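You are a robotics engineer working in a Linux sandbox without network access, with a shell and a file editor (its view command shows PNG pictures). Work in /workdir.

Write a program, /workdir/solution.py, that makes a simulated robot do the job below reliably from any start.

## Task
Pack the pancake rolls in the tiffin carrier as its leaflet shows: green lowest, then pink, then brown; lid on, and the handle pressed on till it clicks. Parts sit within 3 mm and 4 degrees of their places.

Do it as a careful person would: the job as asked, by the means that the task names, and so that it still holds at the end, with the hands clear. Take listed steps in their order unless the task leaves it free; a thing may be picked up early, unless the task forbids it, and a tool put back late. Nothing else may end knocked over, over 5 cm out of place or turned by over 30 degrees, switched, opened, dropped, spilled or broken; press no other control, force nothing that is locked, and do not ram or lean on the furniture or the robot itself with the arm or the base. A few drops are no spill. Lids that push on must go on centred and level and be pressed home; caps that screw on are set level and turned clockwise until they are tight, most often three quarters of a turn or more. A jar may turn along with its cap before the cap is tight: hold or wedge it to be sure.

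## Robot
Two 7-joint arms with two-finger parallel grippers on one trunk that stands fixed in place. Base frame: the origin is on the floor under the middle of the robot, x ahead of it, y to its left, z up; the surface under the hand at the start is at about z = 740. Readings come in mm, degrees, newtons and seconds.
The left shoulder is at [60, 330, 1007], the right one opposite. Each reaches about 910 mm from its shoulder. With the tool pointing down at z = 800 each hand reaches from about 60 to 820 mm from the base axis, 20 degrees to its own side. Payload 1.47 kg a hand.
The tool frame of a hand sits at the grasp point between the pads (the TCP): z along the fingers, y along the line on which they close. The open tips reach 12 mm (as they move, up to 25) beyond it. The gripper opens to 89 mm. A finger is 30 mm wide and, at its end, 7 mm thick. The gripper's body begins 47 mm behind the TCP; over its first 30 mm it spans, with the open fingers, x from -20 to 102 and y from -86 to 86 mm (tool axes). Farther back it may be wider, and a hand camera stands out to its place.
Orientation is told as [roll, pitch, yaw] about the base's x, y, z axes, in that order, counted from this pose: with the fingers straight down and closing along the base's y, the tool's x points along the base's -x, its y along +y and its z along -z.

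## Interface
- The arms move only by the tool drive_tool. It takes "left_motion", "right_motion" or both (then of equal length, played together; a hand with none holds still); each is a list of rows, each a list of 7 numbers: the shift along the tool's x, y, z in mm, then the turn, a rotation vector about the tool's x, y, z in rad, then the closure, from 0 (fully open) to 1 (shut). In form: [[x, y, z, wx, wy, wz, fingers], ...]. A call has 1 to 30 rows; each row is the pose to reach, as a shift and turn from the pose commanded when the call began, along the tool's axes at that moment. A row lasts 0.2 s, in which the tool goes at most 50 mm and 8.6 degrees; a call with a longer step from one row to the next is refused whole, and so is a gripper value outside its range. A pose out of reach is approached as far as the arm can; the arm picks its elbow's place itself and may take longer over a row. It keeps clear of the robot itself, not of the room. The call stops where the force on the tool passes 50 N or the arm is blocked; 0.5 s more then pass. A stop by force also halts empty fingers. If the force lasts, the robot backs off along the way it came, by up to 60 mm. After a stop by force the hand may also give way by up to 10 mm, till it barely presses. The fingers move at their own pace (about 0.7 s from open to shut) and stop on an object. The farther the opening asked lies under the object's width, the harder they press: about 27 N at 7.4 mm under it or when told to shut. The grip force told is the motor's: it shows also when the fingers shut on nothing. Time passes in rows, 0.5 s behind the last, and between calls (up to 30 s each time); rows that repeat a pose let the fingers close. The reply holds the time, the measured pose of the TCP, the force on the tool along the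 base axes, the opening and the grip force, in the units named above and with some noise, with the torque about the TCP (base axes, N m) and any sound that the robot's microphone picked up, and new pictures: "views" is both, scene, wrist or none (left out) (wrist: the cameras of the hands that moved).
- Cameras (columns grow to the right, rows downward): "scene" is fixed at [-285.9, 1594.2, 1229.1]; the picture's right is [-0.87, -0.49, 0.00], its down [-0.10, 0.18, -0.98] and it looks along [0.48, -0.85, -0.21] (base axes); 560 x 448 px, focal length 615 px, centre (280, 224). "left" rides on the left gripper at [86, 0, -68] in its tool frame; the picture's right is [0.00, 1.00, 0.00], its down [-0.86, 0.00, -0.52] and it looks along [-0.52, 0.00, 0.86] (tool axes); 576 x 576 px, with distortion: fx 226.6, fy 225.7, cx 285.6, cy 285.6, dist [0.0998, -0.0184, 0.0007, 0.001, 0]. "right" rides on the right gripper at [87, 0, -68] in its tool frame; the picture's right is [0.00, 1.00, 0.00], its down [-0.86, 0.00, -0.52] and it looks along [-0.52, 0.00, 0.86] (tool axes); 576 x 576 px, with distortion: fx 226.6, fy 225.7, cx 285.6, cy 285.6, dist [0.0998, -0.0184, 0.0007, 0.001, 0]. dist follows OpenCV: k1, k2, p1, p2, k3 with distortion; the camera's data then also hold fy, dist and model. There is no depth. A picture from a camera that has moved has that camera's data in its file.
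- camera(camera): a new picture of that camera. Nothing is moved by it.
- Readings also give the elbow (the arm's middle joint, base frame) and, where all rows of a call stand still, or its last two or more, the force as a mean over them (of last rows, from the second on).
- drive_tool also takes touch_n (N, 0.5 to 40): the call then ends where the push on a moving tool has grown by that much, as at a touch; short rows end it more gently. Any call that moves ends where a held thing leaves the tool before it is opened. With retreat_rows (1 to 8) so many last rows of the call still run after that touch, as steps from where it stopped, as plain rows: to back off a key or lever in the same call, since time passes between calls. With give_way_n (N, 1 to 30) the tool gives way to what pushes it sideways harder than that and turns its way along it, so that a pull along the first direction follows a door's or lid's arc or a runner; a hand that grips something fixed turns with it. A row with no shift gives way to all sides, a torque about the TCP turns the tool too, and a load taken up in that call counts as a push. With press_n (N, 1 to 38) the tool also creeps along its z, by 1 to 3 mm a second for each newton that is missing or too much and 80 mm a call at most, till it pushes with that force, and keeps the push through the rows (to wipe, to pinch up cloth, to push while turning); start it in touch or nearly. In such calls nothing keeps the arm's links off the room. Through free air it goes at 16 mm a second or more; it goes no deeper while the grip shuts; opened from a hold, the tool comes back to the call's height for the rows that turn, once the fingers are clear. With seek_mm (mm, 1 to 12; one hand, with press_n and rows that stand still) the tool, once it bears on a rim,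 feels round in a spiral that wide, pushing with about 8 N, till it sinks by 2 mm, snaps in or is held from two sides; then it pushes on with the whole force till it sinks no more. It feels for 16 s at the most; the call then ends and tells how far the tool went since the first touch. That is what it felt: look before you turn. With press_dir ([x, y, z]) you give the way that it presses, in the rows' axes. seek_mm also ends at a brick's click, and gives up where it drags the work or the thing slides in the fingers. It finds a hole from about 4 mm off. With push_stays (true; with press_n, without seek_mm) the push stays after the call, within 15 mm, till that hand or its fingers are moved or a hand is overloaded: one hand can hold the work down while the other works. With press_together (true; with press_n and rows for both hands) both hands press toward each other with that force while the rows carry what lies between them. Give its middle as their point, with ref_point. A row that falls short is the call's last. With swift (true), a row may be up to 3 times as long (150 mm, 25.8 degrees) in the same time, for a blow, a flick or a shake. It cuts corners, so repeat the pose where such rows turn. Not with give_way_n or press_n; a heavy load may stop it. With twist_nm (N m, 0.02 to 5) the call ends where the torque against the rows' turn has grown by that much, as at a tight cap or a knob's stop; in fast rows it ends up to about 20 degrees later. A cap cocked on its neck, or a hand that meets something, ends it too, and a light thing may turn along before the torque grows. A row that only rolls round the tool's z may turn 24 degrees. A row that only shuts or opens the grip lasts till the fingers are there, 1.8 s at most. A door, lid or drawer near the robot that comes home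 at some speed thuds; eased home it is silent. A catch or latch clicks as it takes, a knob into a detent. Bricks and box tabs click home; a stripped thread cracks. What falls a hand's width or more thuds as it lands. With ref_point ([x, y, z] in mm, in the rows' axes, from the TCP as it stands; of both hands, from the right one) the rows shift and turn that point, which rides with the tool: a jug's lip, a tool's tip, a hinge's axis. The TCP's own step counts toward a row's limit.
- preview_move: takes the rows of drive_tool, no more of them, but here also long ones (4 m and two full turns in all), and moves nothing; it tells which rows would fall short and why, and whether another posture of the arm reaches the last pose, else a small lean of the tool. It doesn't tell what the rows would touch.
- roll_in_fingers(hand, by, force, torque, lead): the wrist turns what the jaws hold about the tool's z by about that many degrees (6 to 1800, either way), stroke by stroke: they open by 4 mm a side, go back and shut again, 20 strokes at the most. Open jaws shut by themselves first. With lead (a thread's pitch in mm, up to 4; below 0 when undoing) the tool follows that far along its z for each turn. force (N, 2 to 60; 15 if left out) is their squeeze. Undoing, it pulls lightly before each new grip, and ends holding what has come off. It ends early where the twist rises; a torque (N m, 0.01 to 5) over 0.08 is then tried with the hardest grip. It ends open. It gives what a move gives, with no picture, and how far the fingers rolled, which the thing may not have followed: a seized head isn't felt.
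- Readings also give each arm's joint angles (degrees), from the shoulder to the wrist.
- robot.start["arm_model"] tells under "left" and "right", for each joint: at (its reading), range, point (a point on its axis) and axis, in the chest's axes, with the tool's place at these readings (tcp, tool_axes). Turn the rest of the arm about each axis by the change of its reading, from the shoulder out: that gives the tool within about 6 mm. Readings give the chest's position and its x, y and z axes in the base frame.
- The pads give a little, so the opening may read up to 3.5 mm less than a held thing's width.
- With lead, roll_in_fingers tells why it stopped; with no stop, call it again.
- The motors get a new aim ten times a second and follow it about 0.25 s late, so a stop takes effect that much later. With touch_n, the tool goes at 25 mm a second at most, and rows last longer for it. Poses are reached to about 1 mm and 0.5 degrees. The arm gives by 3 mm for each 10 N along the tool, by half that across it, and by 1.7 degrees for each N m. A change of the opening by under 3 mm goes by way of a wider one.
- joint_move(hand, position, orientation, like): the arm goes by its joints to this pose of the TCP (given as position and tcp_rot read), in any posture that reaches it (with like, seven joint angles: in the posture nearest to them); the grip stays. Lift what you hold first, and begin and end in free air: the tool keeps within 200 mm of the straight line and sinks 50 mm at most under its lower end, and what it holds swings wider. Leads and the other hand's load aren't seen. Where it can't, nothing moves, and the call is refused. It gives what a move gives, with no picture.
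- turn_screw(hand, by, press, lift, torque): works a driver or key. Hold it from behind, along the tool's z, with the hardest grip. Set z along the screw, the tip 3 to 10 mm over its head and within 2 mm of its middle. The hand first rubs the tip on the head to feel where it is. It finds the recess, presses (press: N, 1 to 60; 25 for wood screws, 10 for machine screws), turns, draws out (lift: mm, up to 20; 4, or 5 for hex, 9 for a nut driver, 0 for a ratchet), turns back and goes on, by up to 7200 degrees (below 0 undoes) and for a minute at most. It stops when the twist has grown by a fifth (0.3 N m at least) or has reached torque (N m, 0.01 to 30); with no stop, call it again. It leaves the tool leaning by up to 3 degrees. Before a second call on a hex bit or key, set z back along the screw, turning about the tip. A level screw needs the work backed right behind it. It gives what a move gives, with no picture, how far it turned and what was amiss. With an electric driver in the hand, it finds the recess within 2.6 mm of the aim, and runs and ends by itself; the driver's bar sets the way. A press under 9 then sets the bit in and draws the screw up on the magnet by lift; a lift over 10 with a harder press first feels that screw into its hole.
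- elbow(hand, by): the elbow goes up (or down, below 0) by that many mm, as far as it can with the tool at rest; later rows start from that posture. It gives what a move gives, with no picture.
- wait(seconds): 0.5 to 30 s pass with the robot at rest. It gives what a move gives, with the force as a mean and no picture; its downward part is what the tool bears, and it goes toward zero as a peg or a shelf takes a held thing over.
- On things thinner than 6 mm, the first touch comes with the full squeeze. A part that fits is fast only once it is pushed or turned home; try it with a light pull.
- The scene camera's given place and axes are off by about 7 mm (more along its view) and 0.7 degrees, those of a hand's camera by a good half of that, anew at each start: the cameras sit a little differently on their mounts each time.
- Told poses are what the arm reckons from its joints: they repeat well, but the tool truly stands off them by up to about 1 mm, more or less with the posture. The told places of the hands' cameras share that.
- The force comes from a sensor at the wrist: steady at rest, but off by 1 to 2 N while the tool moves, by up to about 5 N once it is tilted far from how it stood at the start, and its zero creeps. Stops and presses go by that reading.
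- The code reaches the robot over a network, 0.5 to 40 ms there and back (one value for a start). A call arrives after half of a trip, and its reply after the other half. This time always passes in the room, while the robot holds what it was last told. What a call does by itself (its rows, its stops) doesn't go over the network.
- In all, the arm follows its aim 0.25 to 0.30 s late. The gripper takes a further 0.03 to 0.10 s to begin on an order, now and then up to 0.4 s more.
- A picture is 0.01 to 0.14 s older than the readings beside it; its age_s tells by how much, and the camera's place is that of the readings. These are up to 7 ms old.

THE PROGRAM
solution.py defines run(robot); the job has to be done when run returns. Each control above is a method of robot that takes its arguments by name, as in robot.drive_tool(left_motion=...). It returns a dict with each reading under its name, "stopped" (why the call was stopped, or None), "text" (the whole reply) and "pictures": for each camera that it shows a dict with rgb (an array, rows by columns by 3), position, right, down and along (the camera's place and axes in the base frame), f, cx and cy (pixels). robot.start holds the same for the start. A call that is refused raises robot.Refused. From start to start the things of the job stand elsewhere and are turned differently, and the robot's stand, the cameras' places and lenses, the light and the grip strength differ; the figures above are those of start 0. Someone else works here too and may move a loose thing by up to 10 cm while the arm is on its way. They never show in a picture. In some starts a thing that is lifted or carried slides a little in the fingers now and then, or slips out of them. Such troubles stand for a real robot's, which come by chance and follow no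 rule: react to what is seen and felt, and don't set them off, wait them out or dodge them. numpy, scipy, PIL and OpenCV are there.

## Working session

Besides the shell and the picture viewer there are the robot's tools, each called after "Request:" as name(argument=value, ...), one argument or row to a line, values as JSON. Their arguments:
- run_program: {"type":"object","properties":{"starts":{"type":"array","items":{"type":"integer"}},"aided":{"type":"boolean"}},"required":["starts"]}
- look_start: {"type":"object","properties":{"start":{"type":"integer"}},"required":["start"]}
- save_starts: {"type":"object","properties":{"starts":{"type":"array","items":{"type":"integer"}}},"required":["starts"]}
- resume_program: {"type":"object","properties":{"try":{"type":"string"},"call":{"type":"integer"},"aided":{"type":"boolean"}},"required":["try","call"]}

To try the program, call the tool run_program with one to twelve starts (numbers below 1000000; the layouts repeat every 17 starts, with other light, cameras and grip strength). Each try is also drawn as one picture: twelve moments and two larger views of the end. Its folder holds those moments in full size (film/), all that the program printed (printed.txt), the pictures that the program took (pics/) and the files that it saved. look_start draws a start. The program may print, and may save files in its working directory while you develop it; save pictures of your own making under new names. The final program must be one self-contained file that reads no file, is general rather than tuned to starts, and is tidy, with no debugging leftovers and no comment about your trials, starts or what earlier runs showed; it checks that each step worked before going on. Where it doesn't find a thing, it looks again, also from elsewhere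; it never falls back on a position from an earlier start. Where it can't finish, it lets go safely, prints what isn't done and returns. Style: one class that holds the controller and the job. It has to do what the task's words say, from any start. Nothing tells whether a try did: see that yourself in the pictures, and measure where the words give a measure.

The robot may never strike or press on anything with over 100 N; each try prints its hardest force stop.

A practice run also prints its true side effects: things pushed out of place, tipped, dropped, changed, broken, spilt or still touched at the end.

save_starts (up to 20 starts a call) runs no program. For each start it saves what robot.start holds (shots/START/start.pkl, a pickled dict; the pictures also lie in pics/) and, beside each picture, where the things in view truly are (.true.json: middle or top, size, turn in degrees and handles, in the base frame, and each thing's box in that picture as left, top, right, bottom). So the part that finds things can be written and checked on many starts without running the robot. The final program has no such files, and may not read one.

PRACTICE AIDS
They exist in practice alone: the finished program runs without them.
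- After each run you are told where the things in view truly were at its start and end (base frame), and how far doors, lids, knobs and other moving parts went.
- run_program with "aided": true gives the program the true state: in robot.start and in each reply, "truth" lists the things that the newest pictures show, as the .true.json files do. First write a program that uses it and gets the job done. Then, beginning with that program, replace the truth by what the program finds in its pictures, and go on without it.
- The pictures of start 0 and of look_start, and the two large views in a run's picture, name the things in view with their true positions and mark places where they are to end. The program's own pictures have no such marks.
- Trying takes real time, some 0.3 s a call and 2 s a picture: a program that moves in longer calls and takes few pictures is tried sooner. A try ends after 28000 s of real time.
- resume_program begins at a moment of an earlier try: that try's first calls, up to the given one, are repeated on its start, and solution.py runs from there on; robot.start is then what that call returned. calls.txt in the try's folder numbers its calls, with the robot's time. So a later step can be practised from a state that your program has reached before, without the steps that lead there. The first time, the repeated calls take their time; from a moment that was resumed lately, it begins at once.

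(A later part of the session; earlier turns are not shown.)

```bash
cd /workdir && cat src/60_watch.py src/80_job.py
```

```text
    # ---------------------------------------------------------------- keeping track of parts

    def survey(self):
        """Calibrates both cameras and finds every part."""
        for self.hand in SIDE:
            self.unwind()
        views = []
        for hand in ("right", "left"):
            self.work_with(hand)
            views += self.calibrate()
            self.learn_table_colour([view for view in views if view.hand == hand])
        self.find_table(views)
        for kind in PARTS:
            poses = self.candidates(kind, views)
            for thing in self.of_kind(kind):
                self.identify(thing, poses, views)

    def look_at(self, points, height=170.0, axes=None, unlike=None):
        """Takes a picture from the handiest pose over the posts that shows the points past the fingers."""
        middle = points.mean(axis=0)
        now = self.coordinates(pose_of(middle, self.tool[:3, :3] if axes is None else axes))
        ahead = bearing(middle - SHOULDER[self.hand])
        turns = [now[3:], *block((now[3], ahead - 50, ahead, ahead + 50), [0], (0, 20, 35, 50))]
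        offsets = block(range(-150, 151, 30), range(-150, 151, 30), [height])
        if unlike:
            offsets = offsets[norm((middle + offsets - unlike.camera[:3, 3])[:, :2], axis=1) > 100]
        options = sorted(itertools.product(turns, offsets),
                         key=lambda option: norm(option[0] - now[3:]) * (3 if self.load else 1) + norm(option[1][:2]))
        best, most = None, -1.0
        for turn, offset in options:
            axes = attitude(*turn)
            tool = pose_of(middle + offset - axes @ CAMERA_IN_TOOL, axes)
            tool = shifted(tool, max(8 - self.headroom(tool), 0) * UP)
            x, y, z = (sight := apply(inv(tool), points) - CAMERA_IN_TOOL).T
            shown = (x < 0.2 * z) & (x > -0.95 * z) & (abs(y) < 0.9 * np.hypot(x, z))
            if self.load and shown.mean() > most + 0.08:
                probes = CAMERA_IN_TOOL + unit(sight)[:, None] * np.arange(30, 180, 3)[:, None]
                shown &= distance_to(SimpleNamespace(kind=self.load.kind, pose=self.in_hand), probes).min(axis=1) > 3
            if shown.mean() > most + 0.08 and self.strain(tool, self.hand) < 0.8 and self.free_room([tool]) > 15:
                best, most = tool, shown.mean()
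                if most > 0.92:
                    break
        if best is None:
            raise RuntimeError("the camera cannot be brought there")
        self.travel(best)
        return self.look()

    def whereabouts(self, thing, last_seen, views):
        """Poses at which a lost part may be. It may also have fallen onto the carrier."""
        top = self.stack[-1]
        if thing is top:
            return self.candidates(thing.kind, views, TABLE_Z if last_seen is None else last_seen[2, 3])
        poses = self.candidates(thing.kind, views)
        if self.frame.pose is not None and (top.kind == "tin" or thing.kind == "tin"):
            floor = (self.seats(thing.kind)[0] @ inv(PARTS[thing.kind].stance))[2, 3]
            poses = [pose for pose in self.candidates(thing.kind, views, floor) if self.in_carrier(pose)] + poses
        return poses

    @staticmethod
    def fallen(kind, poses, view):
        """Poses of a fallen part that have its patch on the same lines of sight as the given ones."""
        eye, patch = view.camera[:3, 3], PARTS[kind].patch[1] * UP
        for pose, fall in itertools.product(poses, PARTS[kind].falls):
            seen, lying = apply(pose, patch) - eye, apply(pose @ fall, patch) - eye
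            yield shifted(pose @ fall, seen * lying[2] / seen[2] - lying)

    def spot(self, thing, place, last_seen):
        """Looks for a part around a place, and gives two views of it if it is there."""
        views, stacked = [self.look_at(place + ring(140, 0, 24), height=340)], among(thing, self.stack)
        poses = self.whereabouts(thing, last_seen, views)
        falls = [] if stacked else self.fallen(thing.kind, poses[:4], views[0])
        if self.identify(thing, poses, views) or self.identify(thing, falls, views, FALLEN):
            with suppress(RuntimeError):
                views.append(self.look_at(apply(thing.pose, PARTS[thing.kind].corners), unlike=views[0]))
            freedom = RESTING if stacked else ROLLED if thing.kind in LAYERS else FALLEN
            if self.recognise(thing, views, freedom, WIDE_SEARCH, enough=0.35):
                self.settle(thing)
                return views
        thing.pose = None
        return None

    def search(self, thing):
        """Looks for a part that is not where it was believed to be: near there first, then all over the table."""
        places = [] if thing.pose is None else [np.r_[thing.pose[:2, 3], TABLE_Z]]
        places += sorted(block((430, 680), (-330, -100, 130, 400), [TABLE_Z]),
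                         key=lambda place: norm(place - (places or [self.tool[:3, 3]])[0]))
        last_seen, thing.pose = thing.pose, None
        for place in places:
            with suppress(RuntimeError):
                if not self.load and place[1] * SIDE[self.hand] < -300:
                    self.work_with(OTHER[self.hand])
                if views := self.spot(thing, place, last_seen):
                    return views
        raise LookupError(f"the {thing.kind} is nowhere to be seen")

    def take_stock(self):
        """Looks for each part of the job whose place is not known."""
        for thing in self.things:
            if thing.pose is None and (thing is self.frame or PARTS[thing.kind].openings):
                self.search(thing)

    def settle(self, thing):
        """Puts a part that was measured to lie about flat on the table or a tray exactly so."""
        rest = self.floor_under(thing.pose[:3, 3]) + PARTS[thing.kind].stance[2, 3]
        if max(abs(thing.pose[2, 3] - rest), np.radians(tilt_of(thing.pose)) * PARTS[thing.kind].radius) < 2.5:
            thing.pose = pose_of(np.r_[thing.pose[:2, 3], rest], yaw=yaw_of(thing.pose))

    def still_there(self, thing, view):
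        """False if a view ought to show a part and does not."""
        believed = thing.pose
        there = self.share_visible(thing, view) < 0.3 or self.confirm(thing, [view], enough=0.25)
        there, thing.pose = there and gap(believed, thing.pose)[0] < 8, believed
        return there

    def missing_near(self, thing, view):
        """The loose parts around a part that a view shows to have gone."""
        return [other for other in self.others(thing) if PARTS[other.kind].openings
                and not self.in_carrier(other.pose) and gap(other.pose, thing.pose)[0] < 230
                and self.share_visible(other, view) > 0.6 and not self.still_there(other, view)]

    def follow_carrier(self, views):
        """Refines the carrier's pose by its top part and its posts, and tells whether the views show it there."""
        top, before = self.stack[-1], self.stack[-1].pose
        if not self.confirm(top, views, freedom=(4, 4, 1, 0.3, 0.3, 3)):
            return False
        top.pose = upright(top.pose)
        if top is not self.unchecked:
            for thing in self.stack[:-1] + self.packed_rolls:
                thing.pose = top.pose @ inv(upright(before)) @ thing.pose
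        if top.kind in ("tin", "lid"):
            self.fit(self.frame, views, (0.2, 0.2, 0.2, 0.02, 0.02, 0.3), (5, 3, 2, 2))
        return True

    def locate_carrier(self, axes=None):
        """Gives views from where the carrier shows well. If it has been moved, it is found anew."""
        top, before = self.stack[-1], self.stack[-1].pose
        height = PARTS[top.kind].skin[:, 2].max() if top is not self.frame else 0
        views = [self.look_at(apply(before, ring(85, height, 24)), axes=axes)]
        if self.follow_carrier(views):
            return views
        carrier = [(thing, inv(before) @ thing.pose) for thing in self.others(self.load) if self.in_carrier(thing.pose)]
        for thing, _ in carrier:
            thing.pose = before if thing is top else None
        found = before
        try:
            views = self.search(top)
            found = pose_of(top.pose[:3, 3], yaw=yaw_of(before) + wrap(yaw_of(top.pose) - yaw_of(before), 180))
        finally:
            for thing, relative in carrier:
                thing.pose = found @ relative
        if top.kind == "lid":
            self.best_turn(self.frame, views)
        raise RuntimeError("the carrier has been moved")

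    def holds(self, thing, force=0.25):
        """Whether the fingers press on something as wide as a part. A light force is read several times."""
        forces = [self.reading("grip_force")]
        while len(forces) < 4 and np.mean(forces) < force + 0.5:
            self.drive([self.tool])
            forces.append(self.reading("grip_force"))
        return 2.5 < self.reading("grip_width") < PARTS[thing.kind].openings[2] + 3.5 and np.mean(forces) > force

    def check_load(self, view):
        """Measures how the load sits in the fingers. If it has left them, it is looked for."""
        load, held = self.load, self.holds(self.load)
        freedom = PINCHED if load.kind in LAYERS else LOOSE
        if self.confirm(load, [view], freedom, (24, 16, 10, 6, 4, 3, 2), enough=0.3 if held else 0.45):
            if load.kind == "tin":
                self.best_turn(load, [view], within=12, step=0.5)
            self.in_hand = inv(view.tool) @ load.pose
        elif not held:
            self.load = None
            self.search(load)
            if load.kind in ("tin", "lid") and self.in_carrier(load.pose):
                self.stack.append(load)
                self.unchecked = load
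            if load.kind in LAYERS:
                self.tumbled = [load] * 2
            raise RuntimeError(f"the {load.kind} has left the hand")

    # ---------------------------------------------------------------- the job

    def loose(self, kind):
        """The parts of a kind that are not packed yet."""
        return [thing for thing in self.of_kind(kind) if not among(thing, self.stack + self.packed_rolls)]

    def move_aside(self, thing):
        """Takes a part to lay it on a free spot. A roll with no room for the fingers is pushed clear first."""
        cost, hand, grip = self.best_grip(thing, self.free_seats(thing), cramped=True)
        if cost < np.inf:
            self.pick_up(thing, hand, grip, self.put_aside)
        elif thing.kind not in LAYERS or not self.stroke(thing, PUSHING):
            raise LookupError(f"no hand can take the {thing.kind}")

    def lay_flat(self):
        """Strokes a fallen roll, which may lie on its side. With no room for that and a try left, it is moved."""
        roll = self.tumbled.pop()
        if self.stroke(roll, FLATTENING):
            self.tumbled.clear()
        elif self.tumbled:
            with suppress(LookupError):
                self.move_aside(roll)

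    def fetch(self, thing, plan, errand):
        """Picks a part up as planned. Where no grip would get it to its seat, it is laid elsewhere first."""
        cost, hand, grip = plan
        if cost < np.inf:
            self.pick_up(thing, hand, grip, errand)
        else:
            self.move_aside(thing)

    def hemmed_in(self):
        """A loose part that would be hard to take once all the tins are stacked beside it, if there is one."""
        def ease(thing):
            return min(awkward + self.taking(thing, hand, grip) for hand in SIDE for grip, awkward in grips(thing.kind))

        near = [thing for thing in self.others() if thing.kind in (*LAYERS, "handle")
                and not self.in_carrier(thing.pose) and gap(thing.pose, self.frame.pose)[0] < 220]
        heights = BASE_HEIGHT + TIN_HEIGHT * np.arange(len(LAYERS))
        self.things += [SimpleNamespace(kind="tin", pose=shifted(self.frame.pose, height * UP)) for height in heights]
        hard = next((thing for thing in near if ease(thing) > 4), None)
        del self.things[-len(heights):]
        return hard

    def misfit(self, thing, seats):
        """How far a part is off the nearest of the seats, as a share of what the task allows."""
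        seat = min(seats, key=lambda seat: gap(thing.pose, seat)[1])
        angle = tilt_of(thing.pose) if thing.kind == "lid" else gap(thing.pose, seat)[1]
        return max(norm((thing.pose - seat)[:2, 3]) / 3, angle / 4)

    def add_part(self, kind):
        """Tells whether a tin, the lid or the handle is seen to be on. If not, one is fetched."""
        self.locate_carrier()
        if self.unchecked:
            thing, self.unchecked = self.stack.pop(), None
            if kind == "handle" or self.misfit(thing, self.seats(kind)) < 1.1:
                self.stack.append(thing)
                return True
        thing = min(self.loose(kind), key=lambda thing: (
            not self.in_carrier(thing.pose), tilt_of(thing.pose) < 5, norm(thing.pose[:2, 3])))
        if kind == "tin" and (neighbour := self.hemmed_in()):
            self.move_aside(neighbour)
        else:
            errand = {"tin": self.thread_tin, "lid": self.set_lid, "handle": self.press_handle}[kind]
            self.fetch(thing, self.best_grip(thing, self.seats(kind)), errand)
        return False

    def bedded(self, colour):
        """Looks into the top tin, and gives the rolls that lie there, each with its misfit and its nearest bed."""
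        views, found = self.locate_carrier(), []
        for roll in [roll for roll in self.loose(colour) if self.in_carrier(roll.pose)]:
            seen = self.confirm(roll, views)
            misfit, bed = min((self.misfit(roll, self.seats(colour, bed)), bed) for bed in BEDS)
            if seen and misfit < 6:
                found.append((roll, misfit, bed))
            else:
                self.search(roll)
        return found

    def fetch_roll(self, rolls, beds):
        """Fetches a roll for the first of the beds, chosen so that the others are easy to fill with the rest."""
        def cost(order):
            return not self.in_carrier(rolls[order[0]].pose), sum(min(plans[pair][0], 30) for pair in zip(order, beds))

        plans = {(index, bed): self.best_grip(roll, self.seats(roll.kind, bed))
                 for index, roll in enumerate(rolls) for bed in beds}
        first = min(itertools.permutations(range(len(rolls))), key=cost)[0]
        self.fetch(rolls[first], plans[first, beds[0]], partial(self.lay_roll, beds[0]))

    def add_rolls(self, colour):
        """Tells whether three rolls are seen to lie right in the top tin. If not, one is eased or fetched."""
        right = {}
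        for roll, misfit, bed in self.bedded(colour):
            if misfit > 0.8 and self.eased.count((colour, bed)) < 4:
                self.eased.append((colour, bed))
                self.ease_roll(roll, bed)
                return False
            if misfit < 1:
                right[bed] = roll
        beds = [bed for bed in BEDS if bed not in right]
        if not beds:
            self.packed_rolls += right.values()
        elif 0 in right:
            self.move_aside(right[0])
        else:
            self.fetch_roll([roll for roll in self.loose(colour) if not among(roll, right.values())], beds)
        return not beds

    def complete(self, kind):
        """Works at one step of the leaflet till it is seen to be done."""
        step = self.add_rolls if kind in LAYERS else self.add_part
        for _ in range(32):
            try:
                self.take_stock()
                if self.load:
                    errand = self.errands.pop() if self.errands else self.put_aside
                    errand()
                elif self.tumbled:
                    self.lay_flat()
                elif step(kind):
                    return
            except (RuntimeError, self.robot.Refused) as mishap:
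                print(f"Once more: {mishap}.")
        raise LookupError("too many attempts went wrong")

    def withdraw(self):
        """Sets down what the hand still holds, on a free spot or else right where it is, and clears the hand."""
        troubles = (RuntimeError, LookupError, self.robot.Refused)
        with suppress(*troubles):
            if self.load:
                self.put_aside()
        with suppress(*troubles):
            if self.load:
                self.lower(shifted(self.load.pose, (TABLE_Z - self.load.pose[2, 3]) * UP), beyond=0, force=2)
                self.let_go(self.load.pose)
            self.park()

    def pack(self):
        steps = [kind for colour in LAYERS for kind in ("tin", colour)] + ["lid", "handle"]
        try:
            self.survey()
            while steps:
                self.complete(steps[0])
                steps.pop(0)
            print("The carrier is packed.")
        except (RuntimeError, LookupError, self.robot.Refused) as reason:
            print(f"Not done: {', '.join(steps)} ({reason}).")
        self.withdraw()


def run(robot):
    TiffinPacker(robot).pack()
```

```bash
cd /workdir && cat src/70_handle.py
```

```text
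    # ---------------------------------------------------------------- choosing grips

    def seats(self, kind, bed=0):
        """The poses in which a part sits right on the top of the carrier."""
        top = self.stack[-1].pose
        if kind in LAYERS:
            return [top @ pose_of([BED_PITCH * bed, 0, TIN_FLOOR + ROLL_MIDDLE], yaw=yaw) for yaw in (90, -90)]
        if kind == "lid":
            return [top @ pose_of((TIN_HEIGHT - LID_PLUG) * UP, yaw=yaw) for yaw in range(0, 360, 45)]
        height = POST_HEIGHT - SOCKET_DEPTH if kind == "handle" else BASE_HEIGHT + TIN_HEIGHT * (len(self.stack) - 1)
        return [upright(self.frame.pose) @ pose_of(height * UP, yaw=yaw) for yaw in (0, 180)]

    def way_down(self, kind, seat):
        """A part's pose before it goes down to its seat, and where it is let go."""
        inward = (self.stack[-1].pose[:3, 3] - seat[:3, 3]) * [1, 1, 0]
        if not self.in_carrier(seat):
            return shifted(seat, 50 * UP), shifted(seat, 2 * UP)
        if kind in LAYERS:
            return shifted(seat, 50 * UP + 0.28 * inward), shifted(seat, 10 * UP + 0.043 * inward)
        return shifted(seat, (self.frame.pose[2, 3] + POST_HEIGHT + 14 - seat[2, 3]) * UP), seat

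    def difficulty(self, hand, tools, opening, thing, room_wanted):
        """How tight and how strained it is for a hand to pass these poses; infinite if it cannot."""
        strain = max(self.strain(tool, hand) for tool in tools)
        if strain > 1:
            return np.inf
        points = self.hand_points(tools, hand, opening)
        points[:, 2] += (self.floor_under(tools[0][:3, 3]) + 5 - points[:, 2]).clip(0, 8)
        room = self.room_for(points, thing)
        return np.inf if room < 0.1 else strain ** 2 + 4 * np.exp(-room / room_wanted)

    def repeats(self, hand, tool):
        """How often a hand has already gone for about this pose."""
        return sum(norm((tool - tried)[:3, 3]) < 25 and gap(tool, tried)[1] < 20 for tried in self.attempts[hand])

    def taking(self, thing, hand, grip):
        """The difficulty of taking a part. It grows with each earlier attempt of the same sort."""
        tool = thing.pose @ grip
        tools = [tool, backed_off(tool, 20), backed_off(tool, HOVER), shifted(tool, HOVER * UP)]
        return self.repeats(hand, tool) + self.difficulty(hand, tools, self.opening_for(thing), thing, 2.0)

    def opening_for(self, thing):
        """How wide the fingers go round a part: only just wide enough where it lies in the carrier."""
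        return PARTS[thing.kind].openings[3 if self.in_carrier(thing.pose) else 0]

    def in_carrier(self, pose):
        return norm((pose - self.frame.pose)[:2, 3]) < POST_RADIUS - 15

    def setting(self, thing, hand, grip, seat):
        """The difficulty of setting a part on a seat."""
        above, down = (pose @ grip for pose in self.way_down(thing.kind, seat))
        tools = [down, shifted(down, (above - down)[:3, 3] / 3), above]
        return self.difficulty(hand, tools, np.mean(PARTS[thing.kind].openings[2:]), thing, 1.5)

    def best_grip(self, thing, seats, cramped=False):
        """The cost, hand and grip of the easiest way to take a part to one of the seats."""
        ways = grips(thing.kind, cramped or self.in_carrier(thing.pose))
        takes = [(awkward + self.taking(thing, hand, grip), hand, grip) for hand in SIDE for grip, awkward in ways]
        best = (np.inf, None, None)
        for cost, hand, grip in sorted(takes, key=lambda take: take[0]):
            if cost >= best[0]:
                break
            cost += min(self.setting(thing, hand, grip, seat) for seat in seats)
            if cost < best[0]:
                best = (cost, hand, grip)
        return best

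    def free_seats(self, thing):
        """Poses for a part on the roomiest spots of the table, the best first."""
        def room(points):
            return np.min([distance_to(other, points) - 30 * (other is self.frame) for other in self.others(thing)], 0)

        bands = [block(range(370, 601, 10), range(y, y + 121, 10), [TABLE_Z]) for y in (-190, -60, 70)]
        scores = [room(band + 9 * UP).clip(None, 110) - norm(band[:, :2] - [470, 0], axis=1) / 8 for band in bands]
        places = [bands[index][scores[index].argmax()] for index in np.argsort(-np.max(scores, axis=1))]
        model = PARTS[thing.kind]
        stances = [model.stance] + [fall for fall in model.falls if tilt_of(fall) > 45]
        seats = [pose_of(place, yaw=yaw_of(self.frame.pose) + yaw) @ stance
                 for stance in stances for place in places for yaw in (90, -90, 45, -45, 135, -135, 0, 180)]
        return [seat for seat in seats if room(apply(seat, model.skin)).min() > 10] or seats[:8]

    # ---------------------------------------------------------------- taking and setting down

    def pick_up(self, thing, hand, grip, errand):
        """Takes a part, after a last look at it from right above. The errand is what is to be done with it."""
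        self.work_with(hand)
        self.opening[hand] = self.opening_for(thing)
        self.attempts[hand].append(thing.pose @ grip)
        self.travel(backed_off(thing.pose @ grip, HOVER))
        believed, above, view = thing.pose, self.tool, self.look()
        seen = self.recognise(thing, [view], RESTING, WIDE_SEARCH, enough=0.45)
        missing = self.missing_near(thing, view) if seen else [thing]
        for other in missing:
            self.search(other)
        if missing or max(gap(believed, thing.pose)) > 10:
            raise RuntimeError(f"something has been moved at the {thing.kind}")
        self.settle(thing)
        tool = thing.pose @ grip
        if self.move(backed_off(tool, 35), tool, step=5, touch_n=3) and gap(self.tool, tool)[0] > 3:
            self.move(above)
            raise RuntimeError(f"the fingers met something beside the {thing.kind}")
        if not self.close_on(thing):
            self.move(above)
            self.search(thing)
            raise RuntimeError(f"the fingers missed the {thing.kind}")
        self.load, self.in_hand, self.errands = thing, inv(grip), [errand] * 3
        self.carry(self.way_down(thing.kind, thing.pose)[0], step=12)

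    def close_on(self, thing):
        """Tells whether the fingers get hold of a part. A soft roll is pinched no narrower than it takes."""
        soft = thing.kind in LAYERS
        for narrower in (0, 0.7, 1.4) if soft else (0,):
            self.set_opening(PARTS[thing.kind].openings[1] - narrower, rest=2 if soft else 1)
            if self.holds(thing, force=0.9 - narrower / 3):
                return True
            self.set_opening(self.opening_for(thing))
        return False

    def carry(self, *poses, **options):
        """Moves the load straight through poses of its own, and tells why it stopped short, if it did."""
        return self.move(*(pose @ inv(self.in_hand) for pose in poses), **options)

    def lower(self, pose, beyond, force):
        """Lowers the load to a pose and slowly a little beyond. Gives how far over the pose it comes to rest."""
        if not self.carry(shifted(pose, 8 * UP), step=5, touch_n=4):
            self.carry(shifted(pose, -beyond * UP), step=1.5, touch_n=force)
        return self.load.pose[2, 3] - pose[2, 3]

    def let_go(self, seat):
        """Opens the fingers just enough, and draws them back along themselves."""
        load, self.load = self.load, None
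        load.pose = seat
        self.set_opening(PARTS[load.kind].openings[3])
        self.move(backed_off(self.tool, 40), step=10)

    def put_aside(self):
        """Sets the load down on a free spot of the table, in the handiest pose to which there is a way."""
        self.check_load(self.look())
        seats, grip = self.free_seats(self.load), inv(self.in_hand)
        costs = [self.setting(self.load, self.hand, grip, seat) + rank / 6 for rank, seat in enumerate(seats)]
        for rank in np.argsort(costs)[:np.isfinite(costs).sum()]:
            with suppress(RuntimeError):
                self.travel(self.way_down(self.load.kind, seats[rank])[0] @ grip)
                self.lower(seats[rank], beyond=0 if self.load.kind in LAYERS else 3, force=2)
                self.let_go(seats[rank])
                return
        raise RuntimeError(f"there is no room for the {self.load.kind}")

    def bring_over(self, bed=0):
        """Brings the load over its seat, looks at both once more, and gives the seat."""
        def chosen_seat():
            cost = partial(self.setting, self.load, self.hand, inv(self.in_hand))
            seat = min(self.seats(kind, bed), key=cost)
            if cost(seat) == np.inf:
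                self.errands.clear()
                raise RuntimeError(f"the {kind} needs another grip")
            return seat

        kind = self.load.kind
        self.check_load(self.look())
        views = self.locate_carrier((chosen_seat() @ inv(self.in_hand))[:3, :3])
        planned = chosen_seat()
        self.travel(self.way_down(kind, planned)[0] @ inv(self.in_hand))
        view = self.look()
        self.check_load(view)
        if not (self.still_there(self.stack[-1], view) and self.follow_carrier([view, *views])):
            raise RuntimeError("the carrier has been moved")
        return min(self.seats(kind, bed), key=lambda seat: gap(seat, planned)[1])

    def leave_on_carrier(self, seat):
        self.unchecked = self.load
        self.stack.append(self.load)
        self.let_go(seat)

    def lay_roll(self, bed):
        """Lowers a roll into a bed as far as the fingers fit."""
        seat = self.bring_over(bed)
        above, down = self.way_down(self.load.kind, seat)
        fingers = apply(down @ inv(self.in_hand), hand_shape(round(PARTS[self.load.kind].openings[3])).points)
        fingers = fingers[fingers[:, 2] < seat[2, 3] + 11]
        sink = next((sink for sink in np.arange(9.5, 0, -0.5)
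                     if distance_to(self.stack[-1], fingers - sink * UP).min(initial=9) > 0.4), 0)
        down = shifted(down, -sink * UP)
        if self.carry(above, down, step=4, touch_n=2) and gap(self.load.pose, down)[0] > 4:
            self.carry(above, step=10)
            raise RuntimeError("the roll met something on its way into the tin")
        self.let_go(seat)

    def ease_roll(self, roll, bed):
        """Rests the fingertips astride a roll that lies a little off its seat, and slides it there."""
        def just_over(grip):
            fingers = np.vstack(hand_shape(ASTRIDE_OPENING).fingers)
            tools = (backed_off(roll.pose @ grip, distance) for distance in np.arange(0, HOVER, 0.5))
            return next(shifted(tool, UP) for tool in tools if distance_to(roll, apply(tool, fingers)).min() > 0)

        def cost(way):
            hand, tool = way
            tools = [shifted(tool, -4 * UP), backed_off(tool, 20), backed_off(tool, HOVER)]
            return 2 * norm(tool[:2, 2]) + self.difficulty(hand, tools, self.opening_for(roll), roll, 2.0)

        hand, tool = way = min(itertools.product(SIDE, [just_over(grip) for grip, _ in grips(roll.kind)]), key=cost)
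        if cost(way) == np.inf:
            raise RuntimeError(f"no hand gets at the {roll.kind}")
        self.work_with(hand)
        self.opening[hand] = ASTRIDE_OPENING
        self.travel(backed_off(tool, HOVER))
        if not self.still_there(roll, self.look()):
            raise RuntimeError("the carrier has been moved")
        seat = min(self.seats(roll.kind, bed), key=lambda seat: gap(seat, roll.pose)[1])
        slide = shifted(seat, (roll.pose - seat)[2, 3] * UP) @ inv(upright(roll.pose))
        if not self.move(tool, step=3, touch_n=2.5) and self.press_lightly(force=2, depth=9):
            self.move(slide @ self.tool, step=0.6)
        self.set_opening(self.opening_for(roll))
        self.move(shifted(self.tool, 4 * UP), backed_off(tool, HOVER), step=10)

    def stroke(self, roll, strokes):
        """Draws the shut fingertips past a roll by the handiest of the strokes. Tells whether one has room."""
        def plan(hand, sign, x, y, z, azimuth, lean, tilt):
            axes = attitude(yaw_of(ground) + azimuth, lean, tilt)
            tips = np.vstack(hand_shape(0).fingers[:2]) @ axes.T
            first = pose_of(apply(ground, [x * sign, y * sign, z]) - [*tips.mean(axis=0)[:2], tips[:, 2].min()], axes)
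            way = ground[:3, :3] @ strokes.way * sign
            cost = self.difficulty(hand, [first, shifted(first, HOVER * UP)], 0, None, 2.0)
            if cost == np.inf or self.room_for(np.vstack([core + unit(way) * far for far in (18, 35)]), *rolls) < 7:
                return np.inf, hand, first, way
            tools = [shifted(first, strokes.rise * UP + way * share) for share in (0.33, 0.67, 1)]
            cost += self.difficulty(hand, tools, 0, roll, 3.0) + self.repeats(hand, first) + 2 * norm(axes[:2, 2])
            return cost + 3 * unit(way) @ unit((self.frame.pose - ground)[:3, 3]), hand, first, way

        ground = pose_of(np.r_[roll.pose[:2, 3], self.floor_under(roll.pose[:3, 3])], yaw=yaw_of(roll.pose))
        core = apply(ground, block(range(-24, 25, 8), [0], [ROLL_MIDDLE]))
        rolls = [thing for thing in self.things if thing.kind in LAYERS]
        plans = [plan(hand, sign, *start) for hand in SIDE for sign in (1, -1) for start in strokes.starts]
        cost, hand, first, way = min(plans, key=lambda plan: plan[0])
        if cost == np.inf:
            return False
        self.work_with(hand)
        self.opening[hand] = 0
        self.attempts[hand].append(first)
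        self.travel(shifted(first, HOVER * UP))
        if not self.still_there(roll, self.look()):
            self.search(roll)
            raise RuntimeError(f"the {roll.kind} has been moved")
        drop = ground[2, 3] - self.floor_under(first[:3, 3])
        clear = not self.move(shifted(first, bool(strokes.rise) * (3 - drop) * UP), step=5, touch_n=3)
        if clear and strokes.rise:
            clear = self.press_lightly(force=1, depth=9)
            self.move(shifted(self.tool, (drop + strokes.rise) * UP), step=10)
        if clear:
            self.move(shifted(self.tool, way), step=3, touch_n=5)
        self.move(shifted(self.tool, 30 * UP), step=10)
        self.search(roll)
        return True

    def press_lightly(self, force, depth):
        """Goes down step by step, reading the force at rest, and tells whether that has grown so much."""
        start, pushes = self.tool, []
        for down in np.arange(0, depth, 0.6):
            self.drive([shifted(start, -down * UP)] * 3)
            pushes.append(self.reading("ft_force")[2])
            if pushes[-1] - pushes[0] > force:
                return True
        return False

    def thread_tin(self):
        """Lowers a tin with its lugs over the posts. Where a lug lands on a post, it tries beside that."""
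        seat = self.bring_over()
        above = self.way_down("tin", seat)[0]
        tips = shifted(seat, (self.frame.pose[2, 3] + POST_HEIGHT - LUG_HEIGHT - seat[2, 3]) * UP)
        self.carry(above, step=5)
        for slide in (0, 1.5, -1.5, 3, -3):
            if self.lower(tips @ pose_of([slide, 0, 0]), beyond=20, force=3) < -17:
                break
            self.carry(shifted(self.load.pose, 8 * UP), step=5)
        if self.load.pose[2, 3] > tips[2, 3] - 17 or self.lower(seat @ pose_of([slide, 0, 0]), beyond=3, force=3) > 8:
            self.carry(above, step=10, touch_n=8)
            raise RuntimeError("the tin did not go down the posts")
        self.leave_on_carrier(seat)

    def set_lid(self):
        seat = self.bring_over()
        above = self.way_down("lid", seat)[0]
        self.carry(above, step=5)
        if self.lower(seat, beyond=5, force=6) > 3:
            self.carry(above, step=10)
            raise RuntimeError("the lid did not go home")
        self.leave_on_carrier(seat)

    def press_handle(self):
        """Feels the handle's sockets onto the posts, presses till they click, and tries them with a light pull."""
        seat = self.bring_over()
        above = self.way_down("handle", seat)[0]
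        self.sounds.clear()
        self.carry(above, step=5)
        if self.lower(shifted(seat, SOCKET_DEPTH * UP), beyond=8, force=3) > -4:
            self.drive([self.tool] * 5, press_n=8, press_dir=(-self.tool[2, :3]).tolist(), seek_mm=5)
        self.carry(shifted(self.load.pose, (seat[2, 3] - 8 - self.load.pose[2, 3]) * UP), step=1, touch_n=14)
        fast = self.carry(shifted(self.load.pose, 28 * UP), step=1, touch_n=3)
        if not fast or self.load.pose[2, 3] > seat[2, 3] + (5 if self.sounds else 1):
            raise RuntimeError("the handle did not click")
        self.leave_on_carrier(seat)
```

```bash
cd /workdir && cat src/40_look.py src/50_find.py; cat dev.py ed.py
```

```text
    # ---------------------------------------------------------------- looking

    def look(self):
        """A picture from the working hand, with a mask of the pixels that the hand leaves free."""
        picture = self.robot.camera(camera=self.hand)["pictures"][self.hand]
        axes = np.array([picture["right"], picture["down"], picture["along"]], float).T
        told = pose_of(picture["position"], Rotation.from_matrix(axes).as_matrix())
        lens = np.array([[picture["f"], 0, picture["cx"]], [0, picture.get("fy", picture["f"]), picture["cy"]],
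                         [0, 0, 1]])
        view = SimpleNamespace(hand=self.hand, rgb=np.asarray(picture["rgb"], np.float32), told=told, lens=lens,
                               distortion=np.array(picture.get("dist", np.zeros(5)), float), tool=self.tool,
                               opening=round(self.state[f"{self.hand}_grip_width"]))
        self.place_camera(view)
        return view

    def place_camera(self, view):
        view.camera = view.told @ self.mount[view.hand]
        hidden = np.zeros(view.rgb.shape[:2], np.uint8)
        for piece in hand_shape(view.opening).fingers:
            cv2.fillConvexPoly(hidden, cv2.convexHull(project(view, apply(view.tool, piece)).astype(np.int32)), 1)
        hidden[int(project(view, apply(view.tool, [28, 0, -48]))[1]):] = 1
        view.free = 1 - cv2.dilate(hidden, np.ones((9, 9), np.uint8)).astype(np.float32)

    def calibrate(self):
        """Turns the hand about its camera to learn how that sits on its mount. Gives the pictures taken."""
        side, views = SIDE[self.hand], []
        for x, y, azimuth, lean, tilt in ((540, 220, -100, 0, 22), (580, 220, -30, 0, 3), (560, 200, 0, 0, 28),
                                          (585, 180, 0, 22, 22), (535, 180, 80, 0, 25), (530, 215, 10, -20, 20)):
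            axes = attitude(azimuth * side, lean * side, tilt)
            self.move(pose_of([x, y * side, TABLE_Z + 345] - axes @ CAMERA_IN_TOOL, axes))
            views.append(self.look())
        lines, seen = self.track_corners(views[2], views)

        def misses(mount):
            cameras = np.array([view.told @ nudge(mount) for view in views])
            eyes, along = cameras[:, :3, 3], np.einsum("vij,vpj->vpi", cameras[:, :3, :3], lines)
            across = (np.eye(3) - along[..., None] * along[..., None, :]) * seen[..., None, None]
            points = np.linalg.solve(across.sum(0), np.einsum("vpij,vj->pi", across, eyes)[..., None])[..., 0]
            errors = (unit(points - eyes[:, None]) - along)[seen] * views[0].lens[0, 0]
            return np.r_[errors.ravel(), mount / [40, 40, 40, 4, 4, 4]]

        mount = np.zeros(6)
        for scale in (1.0, 0.2):
            mount = least_squares(misses, mount, loss="cauchy", f_scale=scale).x
        self.mount[self.hand] = nudge(mount)
        for view in views:
            self.place_camera(view)
        return views

    @staticmethod
    def track_corners(first, views):
        """Sight lines of the first view's corners in all views, and where they were really found."""
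        def texture(rgb):
            grey = np.log(blur(rgb.mean(axis=2), 0.8) + 15)
            return np.clip(128 + 220 * (grey - blur(grey, 5)), 0, 255).astype(np.uint8)

        def inner(free):
            return cv2.erode((free > 0.99).astype(np.uint8), np.ones((31, 31), np.uint8), borderValue=0)

        level, shape, template = TABLE_Z + 20, first.free.shape, texture(first.rgb)
        corners = cv2.goodFeaturesToTrack(template, 250, 0.02, 8, mask=inner(first.free), blockSize=7)
        if corners is None:
            raise RuntimeError("a hand camera shows nothing")
        ground = on_level(first, np.indices(shape)[::-1].transpose(1, 2, 0), level).reshape(*shape, 3)
        lines, seen = [], []
        for view in views:
            pixels = project(view, ground)
            warped = texture(sample(view.rgb, pixels))
            there, found, _ = cv2.calcOpticalFlowPyrLK(template, warped, corners, None, winSize=(15, 15), maxLevel=2)
            back, _, _ = cv2.calcOpticalFlowPyrLK(warped, template, there, None, winSize=(15, 15), maxLevel=2)
            seen.append((found[:, 0] > 0) & (norm(back - corners, axis=2)[:, 0] < 0.3)
                        & (sample(inner(sample(view.free, pixels)), there[:, 0]) > 0))
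            lines.append(sight_lines(view, project(view, on_level(first, there, level))))
        keep = np.sum(seen, axis=0) >= 4
        return np.array(lines)[:, keep], np.array(seen)[:, keep]

    # ---------------------------------------------------------------- finding parts

    @staticmethod
    def tints(rgb):
        logs = np.log(rgb + 6)
        return np.stack([logs[..., 0] - logs[..., 1], logs[..., 2] - logs[..., 1], np.log(rgb.mean(axis=-1) + 6)], -1)

    def learn_table_colour(self, views):
        tints = np.vstack([self.tints(blur(view.rgb, 1.5))[view.free > 0] for view in views])
        greenish = (tints[:, 0] < -0.1) & (tints[:, 0] > -0.45) & (tints[:, 1] > -0.35)
        self.table_colour[self.hand] = np.median(tints[greenish], axis=0)

    def likeness(self, rgb, colour, hand):
        """From 0 to 1, how well pixels of a hand's camera match a named colour."""
        tints, (low, high) = self.tints(rgb) - self.table_colour[hand], np.array(COLOURS[colour], np.float32).T
        inside = np.minimum(tints - low, high - tints) / np.float32([0.1, 0.16, 0.4])
        return np.clip(0.5 + inside.min(axis=-1), 0, 1)

    @staticmethod
    def outline(thing, view, spacing=2.5):
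        """Points, tangents, normals and colours of a part's edges in a view."""
        pieces = []
        for points, colour, thickness in PARTS[thing.kind].outlines:
            points, tangents, normals = silhouette(apply(thing.pose, points), view.camera[:3, 3], spacing)
            pieces.append((points + thickness * normals, tangents, normals, np.full(len(points), colour)))
        return [np.concatenate(column) for column in zip(*pieces)]

    def visible(self, points, view, thing):
        """Which points of a part show in a view, past the hand, the part itself and the other parts."""
        shown = in_picture(view, points)
        way = view.camera[:3, 3] - points
        steps = np.minimum(np.r_[4:70:2.0, 70:260:3.0], norm(way, axis=1)[:, None])
        probes = points[:, None] + unit(way)[:, None] * steps[..., None]
        screens = [thing] * (thing.kind not in LAYERS) + self.others(thing, self.load)
        if self.load and self.load is not thing:
            screens.append(SimpleNamespace(kind=self.load.kind, pose=view.tool @ self.in_hand))
        for other in screens:
            near = shown[:, None] & (norm(probes - other.pose[:3, 3], axis=2) < PARTS[other.kind].radius)
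            if near.any():
                near[near] = distance_to(other, probes[near]) < (-0.7 if other is thing else 0.5)
                shown &= ~near.any(axis=1)
        return shown

    def share_visible(self, thing, view):
        return self.visible(self.outline(thing, view, 8)[0], view, thing).mean()

    def edge_profiles(self, view, points, tangents, normals, colours, reach):
        """Edge strength across an outline, in half pixels to either side, and the size of a pixel there."""
        centres = project(view, points)
        along = unit(project(view, points + 0.1 * tangents) - centres)
        outward = (project(view, points + 0.1 * normals) - centres) * 10
        outward -= along * (outward * along).sum(axis=1, keepdims=True)
        steps = np.arange(-2 * reach - 5, 2 * reach + 6) / 2
        lines = centres[:, None] + unit(outward)[:, None] * steps[:, None]
        rgb = sum(sample(view.rgb, lines + along[:, None] * shift) for shift in (-2, -1, 0, 1, 2)) / 5
        rgb = (rgb[:, :-2] + rgb[:, 1:-1] + rgb[:, 2:]) / 3
        inner, outer = rgb[:, :-8], rgb[:, 8:]
        strength = norm(rgb[:, 5:-3] - rgb[:, 3:-5], axis=2) / (rgb.mean(axis=(1, 2))[:, None] + 25)
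        for colour in set(colours) - {""}:
            rows = colours == colour
            if colour in COLOURS:
                fall = self.likeness(inner[rows], colour, view.hand) - self.likeness(outer[rows], colour, view.hand)
                strength[rows] *= np.clip(2 * fall, 0, 1)
            else:
                strength[rows] *= (inner[rows].sum(axis=2) < outer[rows].sum(axis=2)) == (colour == "dark")
        strength *= sample(view.free, lines[:, 5:-5]) > 0.5
        return strength, 1 / np.maximum(norm(outward, axis=1), 1e-3)

    def match_edges(self, thing, view, reach):
        """For each visible outline point: how it moves with the part, and its edge's distance and strength."""
        edges = self.outline(thing, view)
        shown = self.visible(edges[0], view, thing)
        if not shown.any():
            return np.zeros((0, 6)), np.zeros(0), np.zeros(0)
        points, tangents, normals, colours = (column[shown] for column in edges)
        strength, pixel = self.edge_profiles(view, points, tangents, normals, colours, reach)
        before, here, after = strength[:, :-2], strength[:, 1:-1], strength[:, 2:]
        offsets = (np.arange(1 - 2 * reach, 2 * reach)
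                   + ((after - before) / np.maximum(4 * here - 2 * (after + before), 1e-6)).clip(-1, 1)) / 2
        peaks = (here > before) * (here >= after) * sureness(here)
        best = np.arange(len(points)), (peaks * np.exp(-(offsets / reach) ** 2)).argmax(axis=1)
        local, facing = apply(inv(thing.pose), points), normals @ thing.pose[:3, :3]
        return np.c_[facing, np.radians(np.cross(local, facing))] / pixel[:, None], offsets[best], peaks[best]

    def fit(self, thing, views, freedom=RESTING, searches=SEARCH):
        """Moves a part's pose onto the edges that the views show. Gives the share of its outline that is found.

        The freedom is how far off the pose may be, along and about the part's own axes.
        """
        prior, change, stiffness = thing.pose, np.zeros(6), 4 / np.square(freedom)
        fewest, found = 0.2 * len(self.outline(thing, views[0])[0]), 0.0
        for reach in searches:
            rows, misses, weights = map(np.concatenate, zip(*(self.match_edges(thing, view, reach) for view in views)))
            step = np.zeros(6)
            for scale in (reach, reach / 2, reach / 4, reach / 4):
                trust = weights / (1 + ((misses - rows @ step) / scale) ** 2) ** 2
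                step = np.linalg.solve(rows.T * trust @ rows + np.diag(stiffness),
                                       rows.T @ (trust * misses) - stiffness * change)
            change += step
            thing.pose = prior @ nudge(change)
            found = weights @ (abs(misses - rows @ step) < 1.3) / max(len(rows), fewest)
        return found

    def confirm(self, thing, views, freedom=RESTING, searches=SEARCH, enough=0.45):
        """How well the views show a part about where it is believed to be, or zero. Its pose is refined."""
        believed, results = thing.pose, []
        for reaches in (searches, (4, 3, 2, 2)):
            thing.pose = believed
            results.append((self.fit(thing, views, freedom, reaches), thing.pose))
            if results[-1][0] > 0.72:
                break
        found, pose = max(results, key=lambda result: result[0])
        thing.pose = pose if found > enough else believed
        return found if found > enough else 0.0

    def best_turn(self, thing, views, within=90, step=2.0):
        """Turns a round part so that its lugs or posts lie on the strongest edges."""
        def score(pose):
            total = 0.0
            for view in views:
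                edges = self.outline(SimpleNamespace(kind=thing.kind, pose=pose), view)
                outer = norm(apply(inv(pose), edges[0])[:, :2], axis=1) > 74
                strength = self.edge_profiles(view, *(column[outer] for column in edges), 2)[0].max(axis=1)
                total += (sureness(strength) - 0.5) @ in_picture(view, edges[0][outer])
            return total

        thing.pose = max((thing.pose @ pose_of(yaw=yaw) for yaw in np.arange(-within, within, step)), key=score)

    def recognise(self, thing, views, freedom, searches, enough):
        """Confirms a part that, if it is round, may be turned any way."""
        if thing.kind in ("frame", "tin") and self.confirm(thing, views, freedom, searches, enough=0.2):
            self.best_turn(thing, views)
        return self.confirm(thing, views, freedom, searches, enough)

    def from_above(self, views, colour, level):
        """A map of how well each place at a height matches a colour; zero where no view shows it."""
        ground, total, seen = MAP + level * UP, 0, 0
        for view in views:
            pixels = project(view, ground)
            weight = sample(view.free, pixels) * (300 / norm(ground - view.camera[:3, 3], axis=2)) ** 4
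            total = total + weight * sample(self.likeness(blur(view.rgb, 0.8), colour, view.hand), pixels)
            seen = seen + weight
        return (total / np.maximum(seen, 0.02)).astype(np.float32)

    def find_table(self, views):
        """Finds the table, and its far right corner, by which the walls and the shelf are placed."""
        table = self.from_above(views, "table", TABLE_Z)
        rows, columns = (np.flatnonzero(table.sum(axis=axis) * MAP_STEP > 200) for axis in (1, 0))
        self.on_table[rows[0]:rows[-1], columns[0]:columns[-1]] = True
        self.corner = MAP[rows[-1], columns[0]] + TABLE_Z * UP

    def floor_under(self, place):
        """The height of the table or the tray at a place."""
        trays = [thing for thing in self.others() if "tray" in thing.kind]
        return TABLE_Z + TRAY_FLOOR * any(distance_to(thing, np.r_[place[:2], TABLE_Z]) < 0 for thing in trays)

    def candidates(self, kind, views, floor=None):
        """Poses at which the views show a part's patch of colour, the likeliest first."""
        colour, height, size = PARTS[kind].patch
        match = self.from_above(views, colour, (floor or TABLE_Z + 2) + height) * self.on_table
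        for thing in self.others():
            if colour == "grey" == PARTS[thing.kind].patch[0] and thing.kind != kind:
                match *= distance_to(thing, MAP + (TABLE_Z + 2) * UP) > 2
        half = int(norm(size) / 2 / MAP_STEP) + 8
        offsets = (np.indices((2 * half + 1,) * 2).transpose(1, 2, 0) - half) * MAP_STEP
        yaws = np.arange(-180, 0, min(10.0, 900 / size[0])) if len(size) == 2 else [0.0]
        scores, poses = [], []
        for yaw in yaws:
            local = abs(offsets @ pose_of(yaw=yaw)[:2, :2]) if len(size) == 2 else norm(offsets, axis=2)[..., None]
            beyond = (local - np.array(size) / 2).max(axis=2)
            inside, around = beyond < 0, (beyond > 2) & (beyond < 12)
            scores.append(cv2.filter2D(match, -1, inside / inside.sum() - around / around.sum()))
        score, turn = np.max(scores, axis=0), np.argmax(scores, axis=0)
        score *= MAP[..., 0] < self.corner[0] - 80
        while score.max() > 0.15 and len(poses) < PARTS[kind].count + 6:
            at = np.unravel_index(score.argmax(), score.shape)
            place = MAP[at] + (floor or self.floor_under(MAP[at])) * UP
            poses.append(pose_of(place, yaw=yaws[turn[at]]) @ PARTS[kind].stance)
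            score[norm(MAP - MAP[at], axis=2) < np.clip(0.6 * size[0], 30, 60)] = 0
        return poses

    def identify(self, thing, poses, views, freedom=RESTING):
        """Takes the pose that the part's outline bears out best and that no twin has. Tells whether there is one."""
        def taken(pose):
            return any(distance_to(twin, pose[:3, 3]) < 4 for twin in self.others(thing) if twin.kind == thing.kind)

        def hidden(view):
            core = apply(thing.pose, block((-20, 0, 20), [0], [0]))
            return self.share_visible(thing, view) < 0.25 or (
                thing.kind in LAYERS and not self.visible(core, view, thing).any())

        chosen, most = None, 0.0
        for pose in itertools.filterfalse(taken, poses):
            thing.pose = pose
            best = sorted(views, key=lambda view: -self.share_visible(thing, view) / gap(view.camera, pose)[0])[:3]
            if hidden(best[0]):
                continue
            found = self.recognise(thing, best, freedom, SEARCH, enough=0.5)
            if found > most + 0.1 and not taken(thing.pose):
                chosen, most = thing.pose, found
            if most > 0.7:
                break
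        thing.pose = chosen
        return chosen is not None


# ---- development hooks
import pickle, time, traceback, builtins, os
np.set_printoptions(precision=1, suppress=True, linewidth=200)
_N={'carrier frame':'frame','enamel tin':'tin','enamel lid':'lid','carrier handle':'handle','green pancake roll':'green','pink pancake roll':'pink','brown pancake roll':'brown'}
_LOG=open('log.txt','w'); _REC=[]; _SUM=[]
def _log(*a): print(*a,file=_LOG,flush=True)
class _Robot:
    def __init__(s,r): s.r=r; s.start=r.start; s.Refused=r.Refused; s.n=0; s.truth=[]; s.ey=0; s.t=0
    def __getattr__(s,name):
        def call(**k):
            s.n+=1; d=getattr(s.r,name)(**k); s.t=d.get('time',s.t)
            if name=='camera': s.truth=d.get('truth') or []; return d
            h=k.get('hand') or ('left' if 'left_motion' in k else 'right'); s.ey=min(s.ey,d['right_elbow'][1]) if s.n>5 else 0
            ex=[l[:110] for l in d['text'].splitlines() if not l.startswith(('left_','right_','left joints','right joints','chest','time','truth'))]
            _log('     #%d t%.0f %s %s'%(s.n,s.t,name[:5],h[0]),len(k.get(h+'_motion',[])),{a:b for a,b in k.items() if 'motion' not in a and a!='hand'} or '',np.array(d[h+'_position']),np.array(d[h+'_tcp_rot']),'F',np.array(d[h+'_ft_force']),'w',d[h+'_grip_width'],d[h+'_grip_force'],'J',np.array(d[h+'_joint angles']).astype(int),ex or '')
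            return d
        return call
def _err(p,th):
    c=[t for t in p.robot.truth if _N.get(t['name'])==th.kind]
    if not c or th.pose is None: return ''
    mid=apply(th.pose,[0,0,{'tin':22.5,'lid':18,'handle':34.3,'frame':90}.get(th.kind,0)])
    t=min(c,key=lambda t:norm(t['centre']-mid))
    return 'err %s yaw %.1f tilt %.1f/%s'%(mid-t['centre'],0 if th.kind=='lid' else wrap(yaw_of(th.pose)-t['yaw'],180),tilt_of(th.pose),t['tilt'])
def _state(p):
    T=p.robot.truth; f=[t for t in T if t['name']=='carrier frame']
    if not f: return ''
    F=pose_of([*f[0]['centre'][:2],0],yaw=f[0]['yaw'])
    return 'frame %s %d '%(f[0]['centre'][:2],f[0]['yaw'])+' '.join('%s(%.1f,%.1f,%d|%d,%d)'%(_N[t['name']][:2],*apply(inv(F),t['centre']),0 if 'lid' in t['name'] else wrap(t['yaw']-f[0]['yaw'],90),t['tilt']) for t in sorted(T,key=lambda t:t['centre'][2]) if t['name'] in _N and t is not f[0] and norm(apply(inv(F),t['centre'])[:2])<75)
class Dev(TiffinPacker):
    def look(p):
        v=super().look(); v.n=p.robot.n
        _REC.append(dict(view=SimpleNamespace(**{k:x for k,x in vars(v).items() if k not in('rgb','free')}),truth=p.robot.truth,things=[(t.kind,t.pose) for t in p.things],load=next((i for i,t in enumerate(p.things) if t is p.load),None),mount=p.mount,colour=p.table_colour,corner=p.corner))
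        _log('   #%d LOOK'%v.n,_state(p)); return v
    def fit(p,th,views,*a,**k):
        b=th.pose; r=super().fit(th,views,*a,**k)
        if p.quiet is not None: p.quiet.append(float(r)); return r
        _log('   fit',th.kind,[v.n for v in views],'sup %.2f'%r,th.pose[:3,3],'%.1f'%yaw_of(th.pose),'moved %.1f %.1f'%gap(b,th.pose),_err(p,th) if views[0].n==_REC[-1]['view'].n else ''); return r
    def still_there(p,th,v):
        p.quiet=[]; r=super().still_there(th,v); q=p.quiet; p.quiet=None
        if q and (not r or max(q)<.5): _log('   still_there',th.kind,r,np.round(q,2).tolist())
        return r
    quiet=None
    def misfit(p,th,seats):
        r=super().misfit(th,seats)
        if r<5: _log('   misfit',th.kind,'%.2f'%r,apply(inv(p.stack[-1].pose),th.pose[:3,3]))
        return r
def _trace(name):
    f=getattr(TiffinPacker,name)
    def g(p,*a,**k):
        _log('>',name,*[getattr(x,'kind',x if isinstance(x,(str,int,float)) else '') for x in a],p.coordinates(a[0].pose@a[2]) if name=='pick_up' else '')
        try: return f(p,*a,**k)
        except Exception as e:
            if not hasattr(e,'seen'): e.seen=1; _log('!!',name,repr(e)); _SUM.append('#%d %s'%(p.robot.n,str(e)[:70]))
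            raise
    setattr(Dev,name,g)
for _n in 'survey complete add_part add_rolls pick_up search locate_carrier check_load put_aside lay_roll thread_tin set_lid press_handle let_go move_aside ease_roll lay_flat stroke'.split():
    if hasattr(TiffinPacker,_n): _trace(_n)
def run(robot):
    p=Dev(_Robot(robot)); t0=time.process_time()
    try:
        p.pack()
        if 'extra' in globals(): extra(p)
    except Exception: _log(traceback.format_exc()); print(traceback.format_exc()[-600:])
    p.robot.camera(camera='scene'); _log('END',_state(p),_SUM,'calls',p.robot.n,'pics',len(_REC),'t',p.robot.t,'cpu %.0f'%(time.process_time()-t0),'elbow',p.robot.ey)
    pickle.dump(_REC,open('rec.pkl','wb'))
def sub(f,*pairs):
    import glob
    f=glob.glob(f'/workdir/src/{f}*')[0]; s=open(f).read()
    for a,b in zip(pairs[::2],pairs[1::2]):
        assert s.count(a)==1,(f,s.count(a),a)
        s=s.replace(a,b)
    open(f,'w').write(s)
def meth(f,name,new):
    import glob,re
    f=glob.glob(f'/workdir/src/{f}*')[0]; s=open(f).read()
    m=re.search(r'(    @\w+\n)?    def '+name+r'\(.*?(?=\n    def |\n    @|\n    # ---|\n\ndef |\Z)',s,re.S); assert m,name
    open(f,'w').write(s[:m.start()]+new.lstrip('\n')+s[m.end()+(0 if new else 1):])
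```

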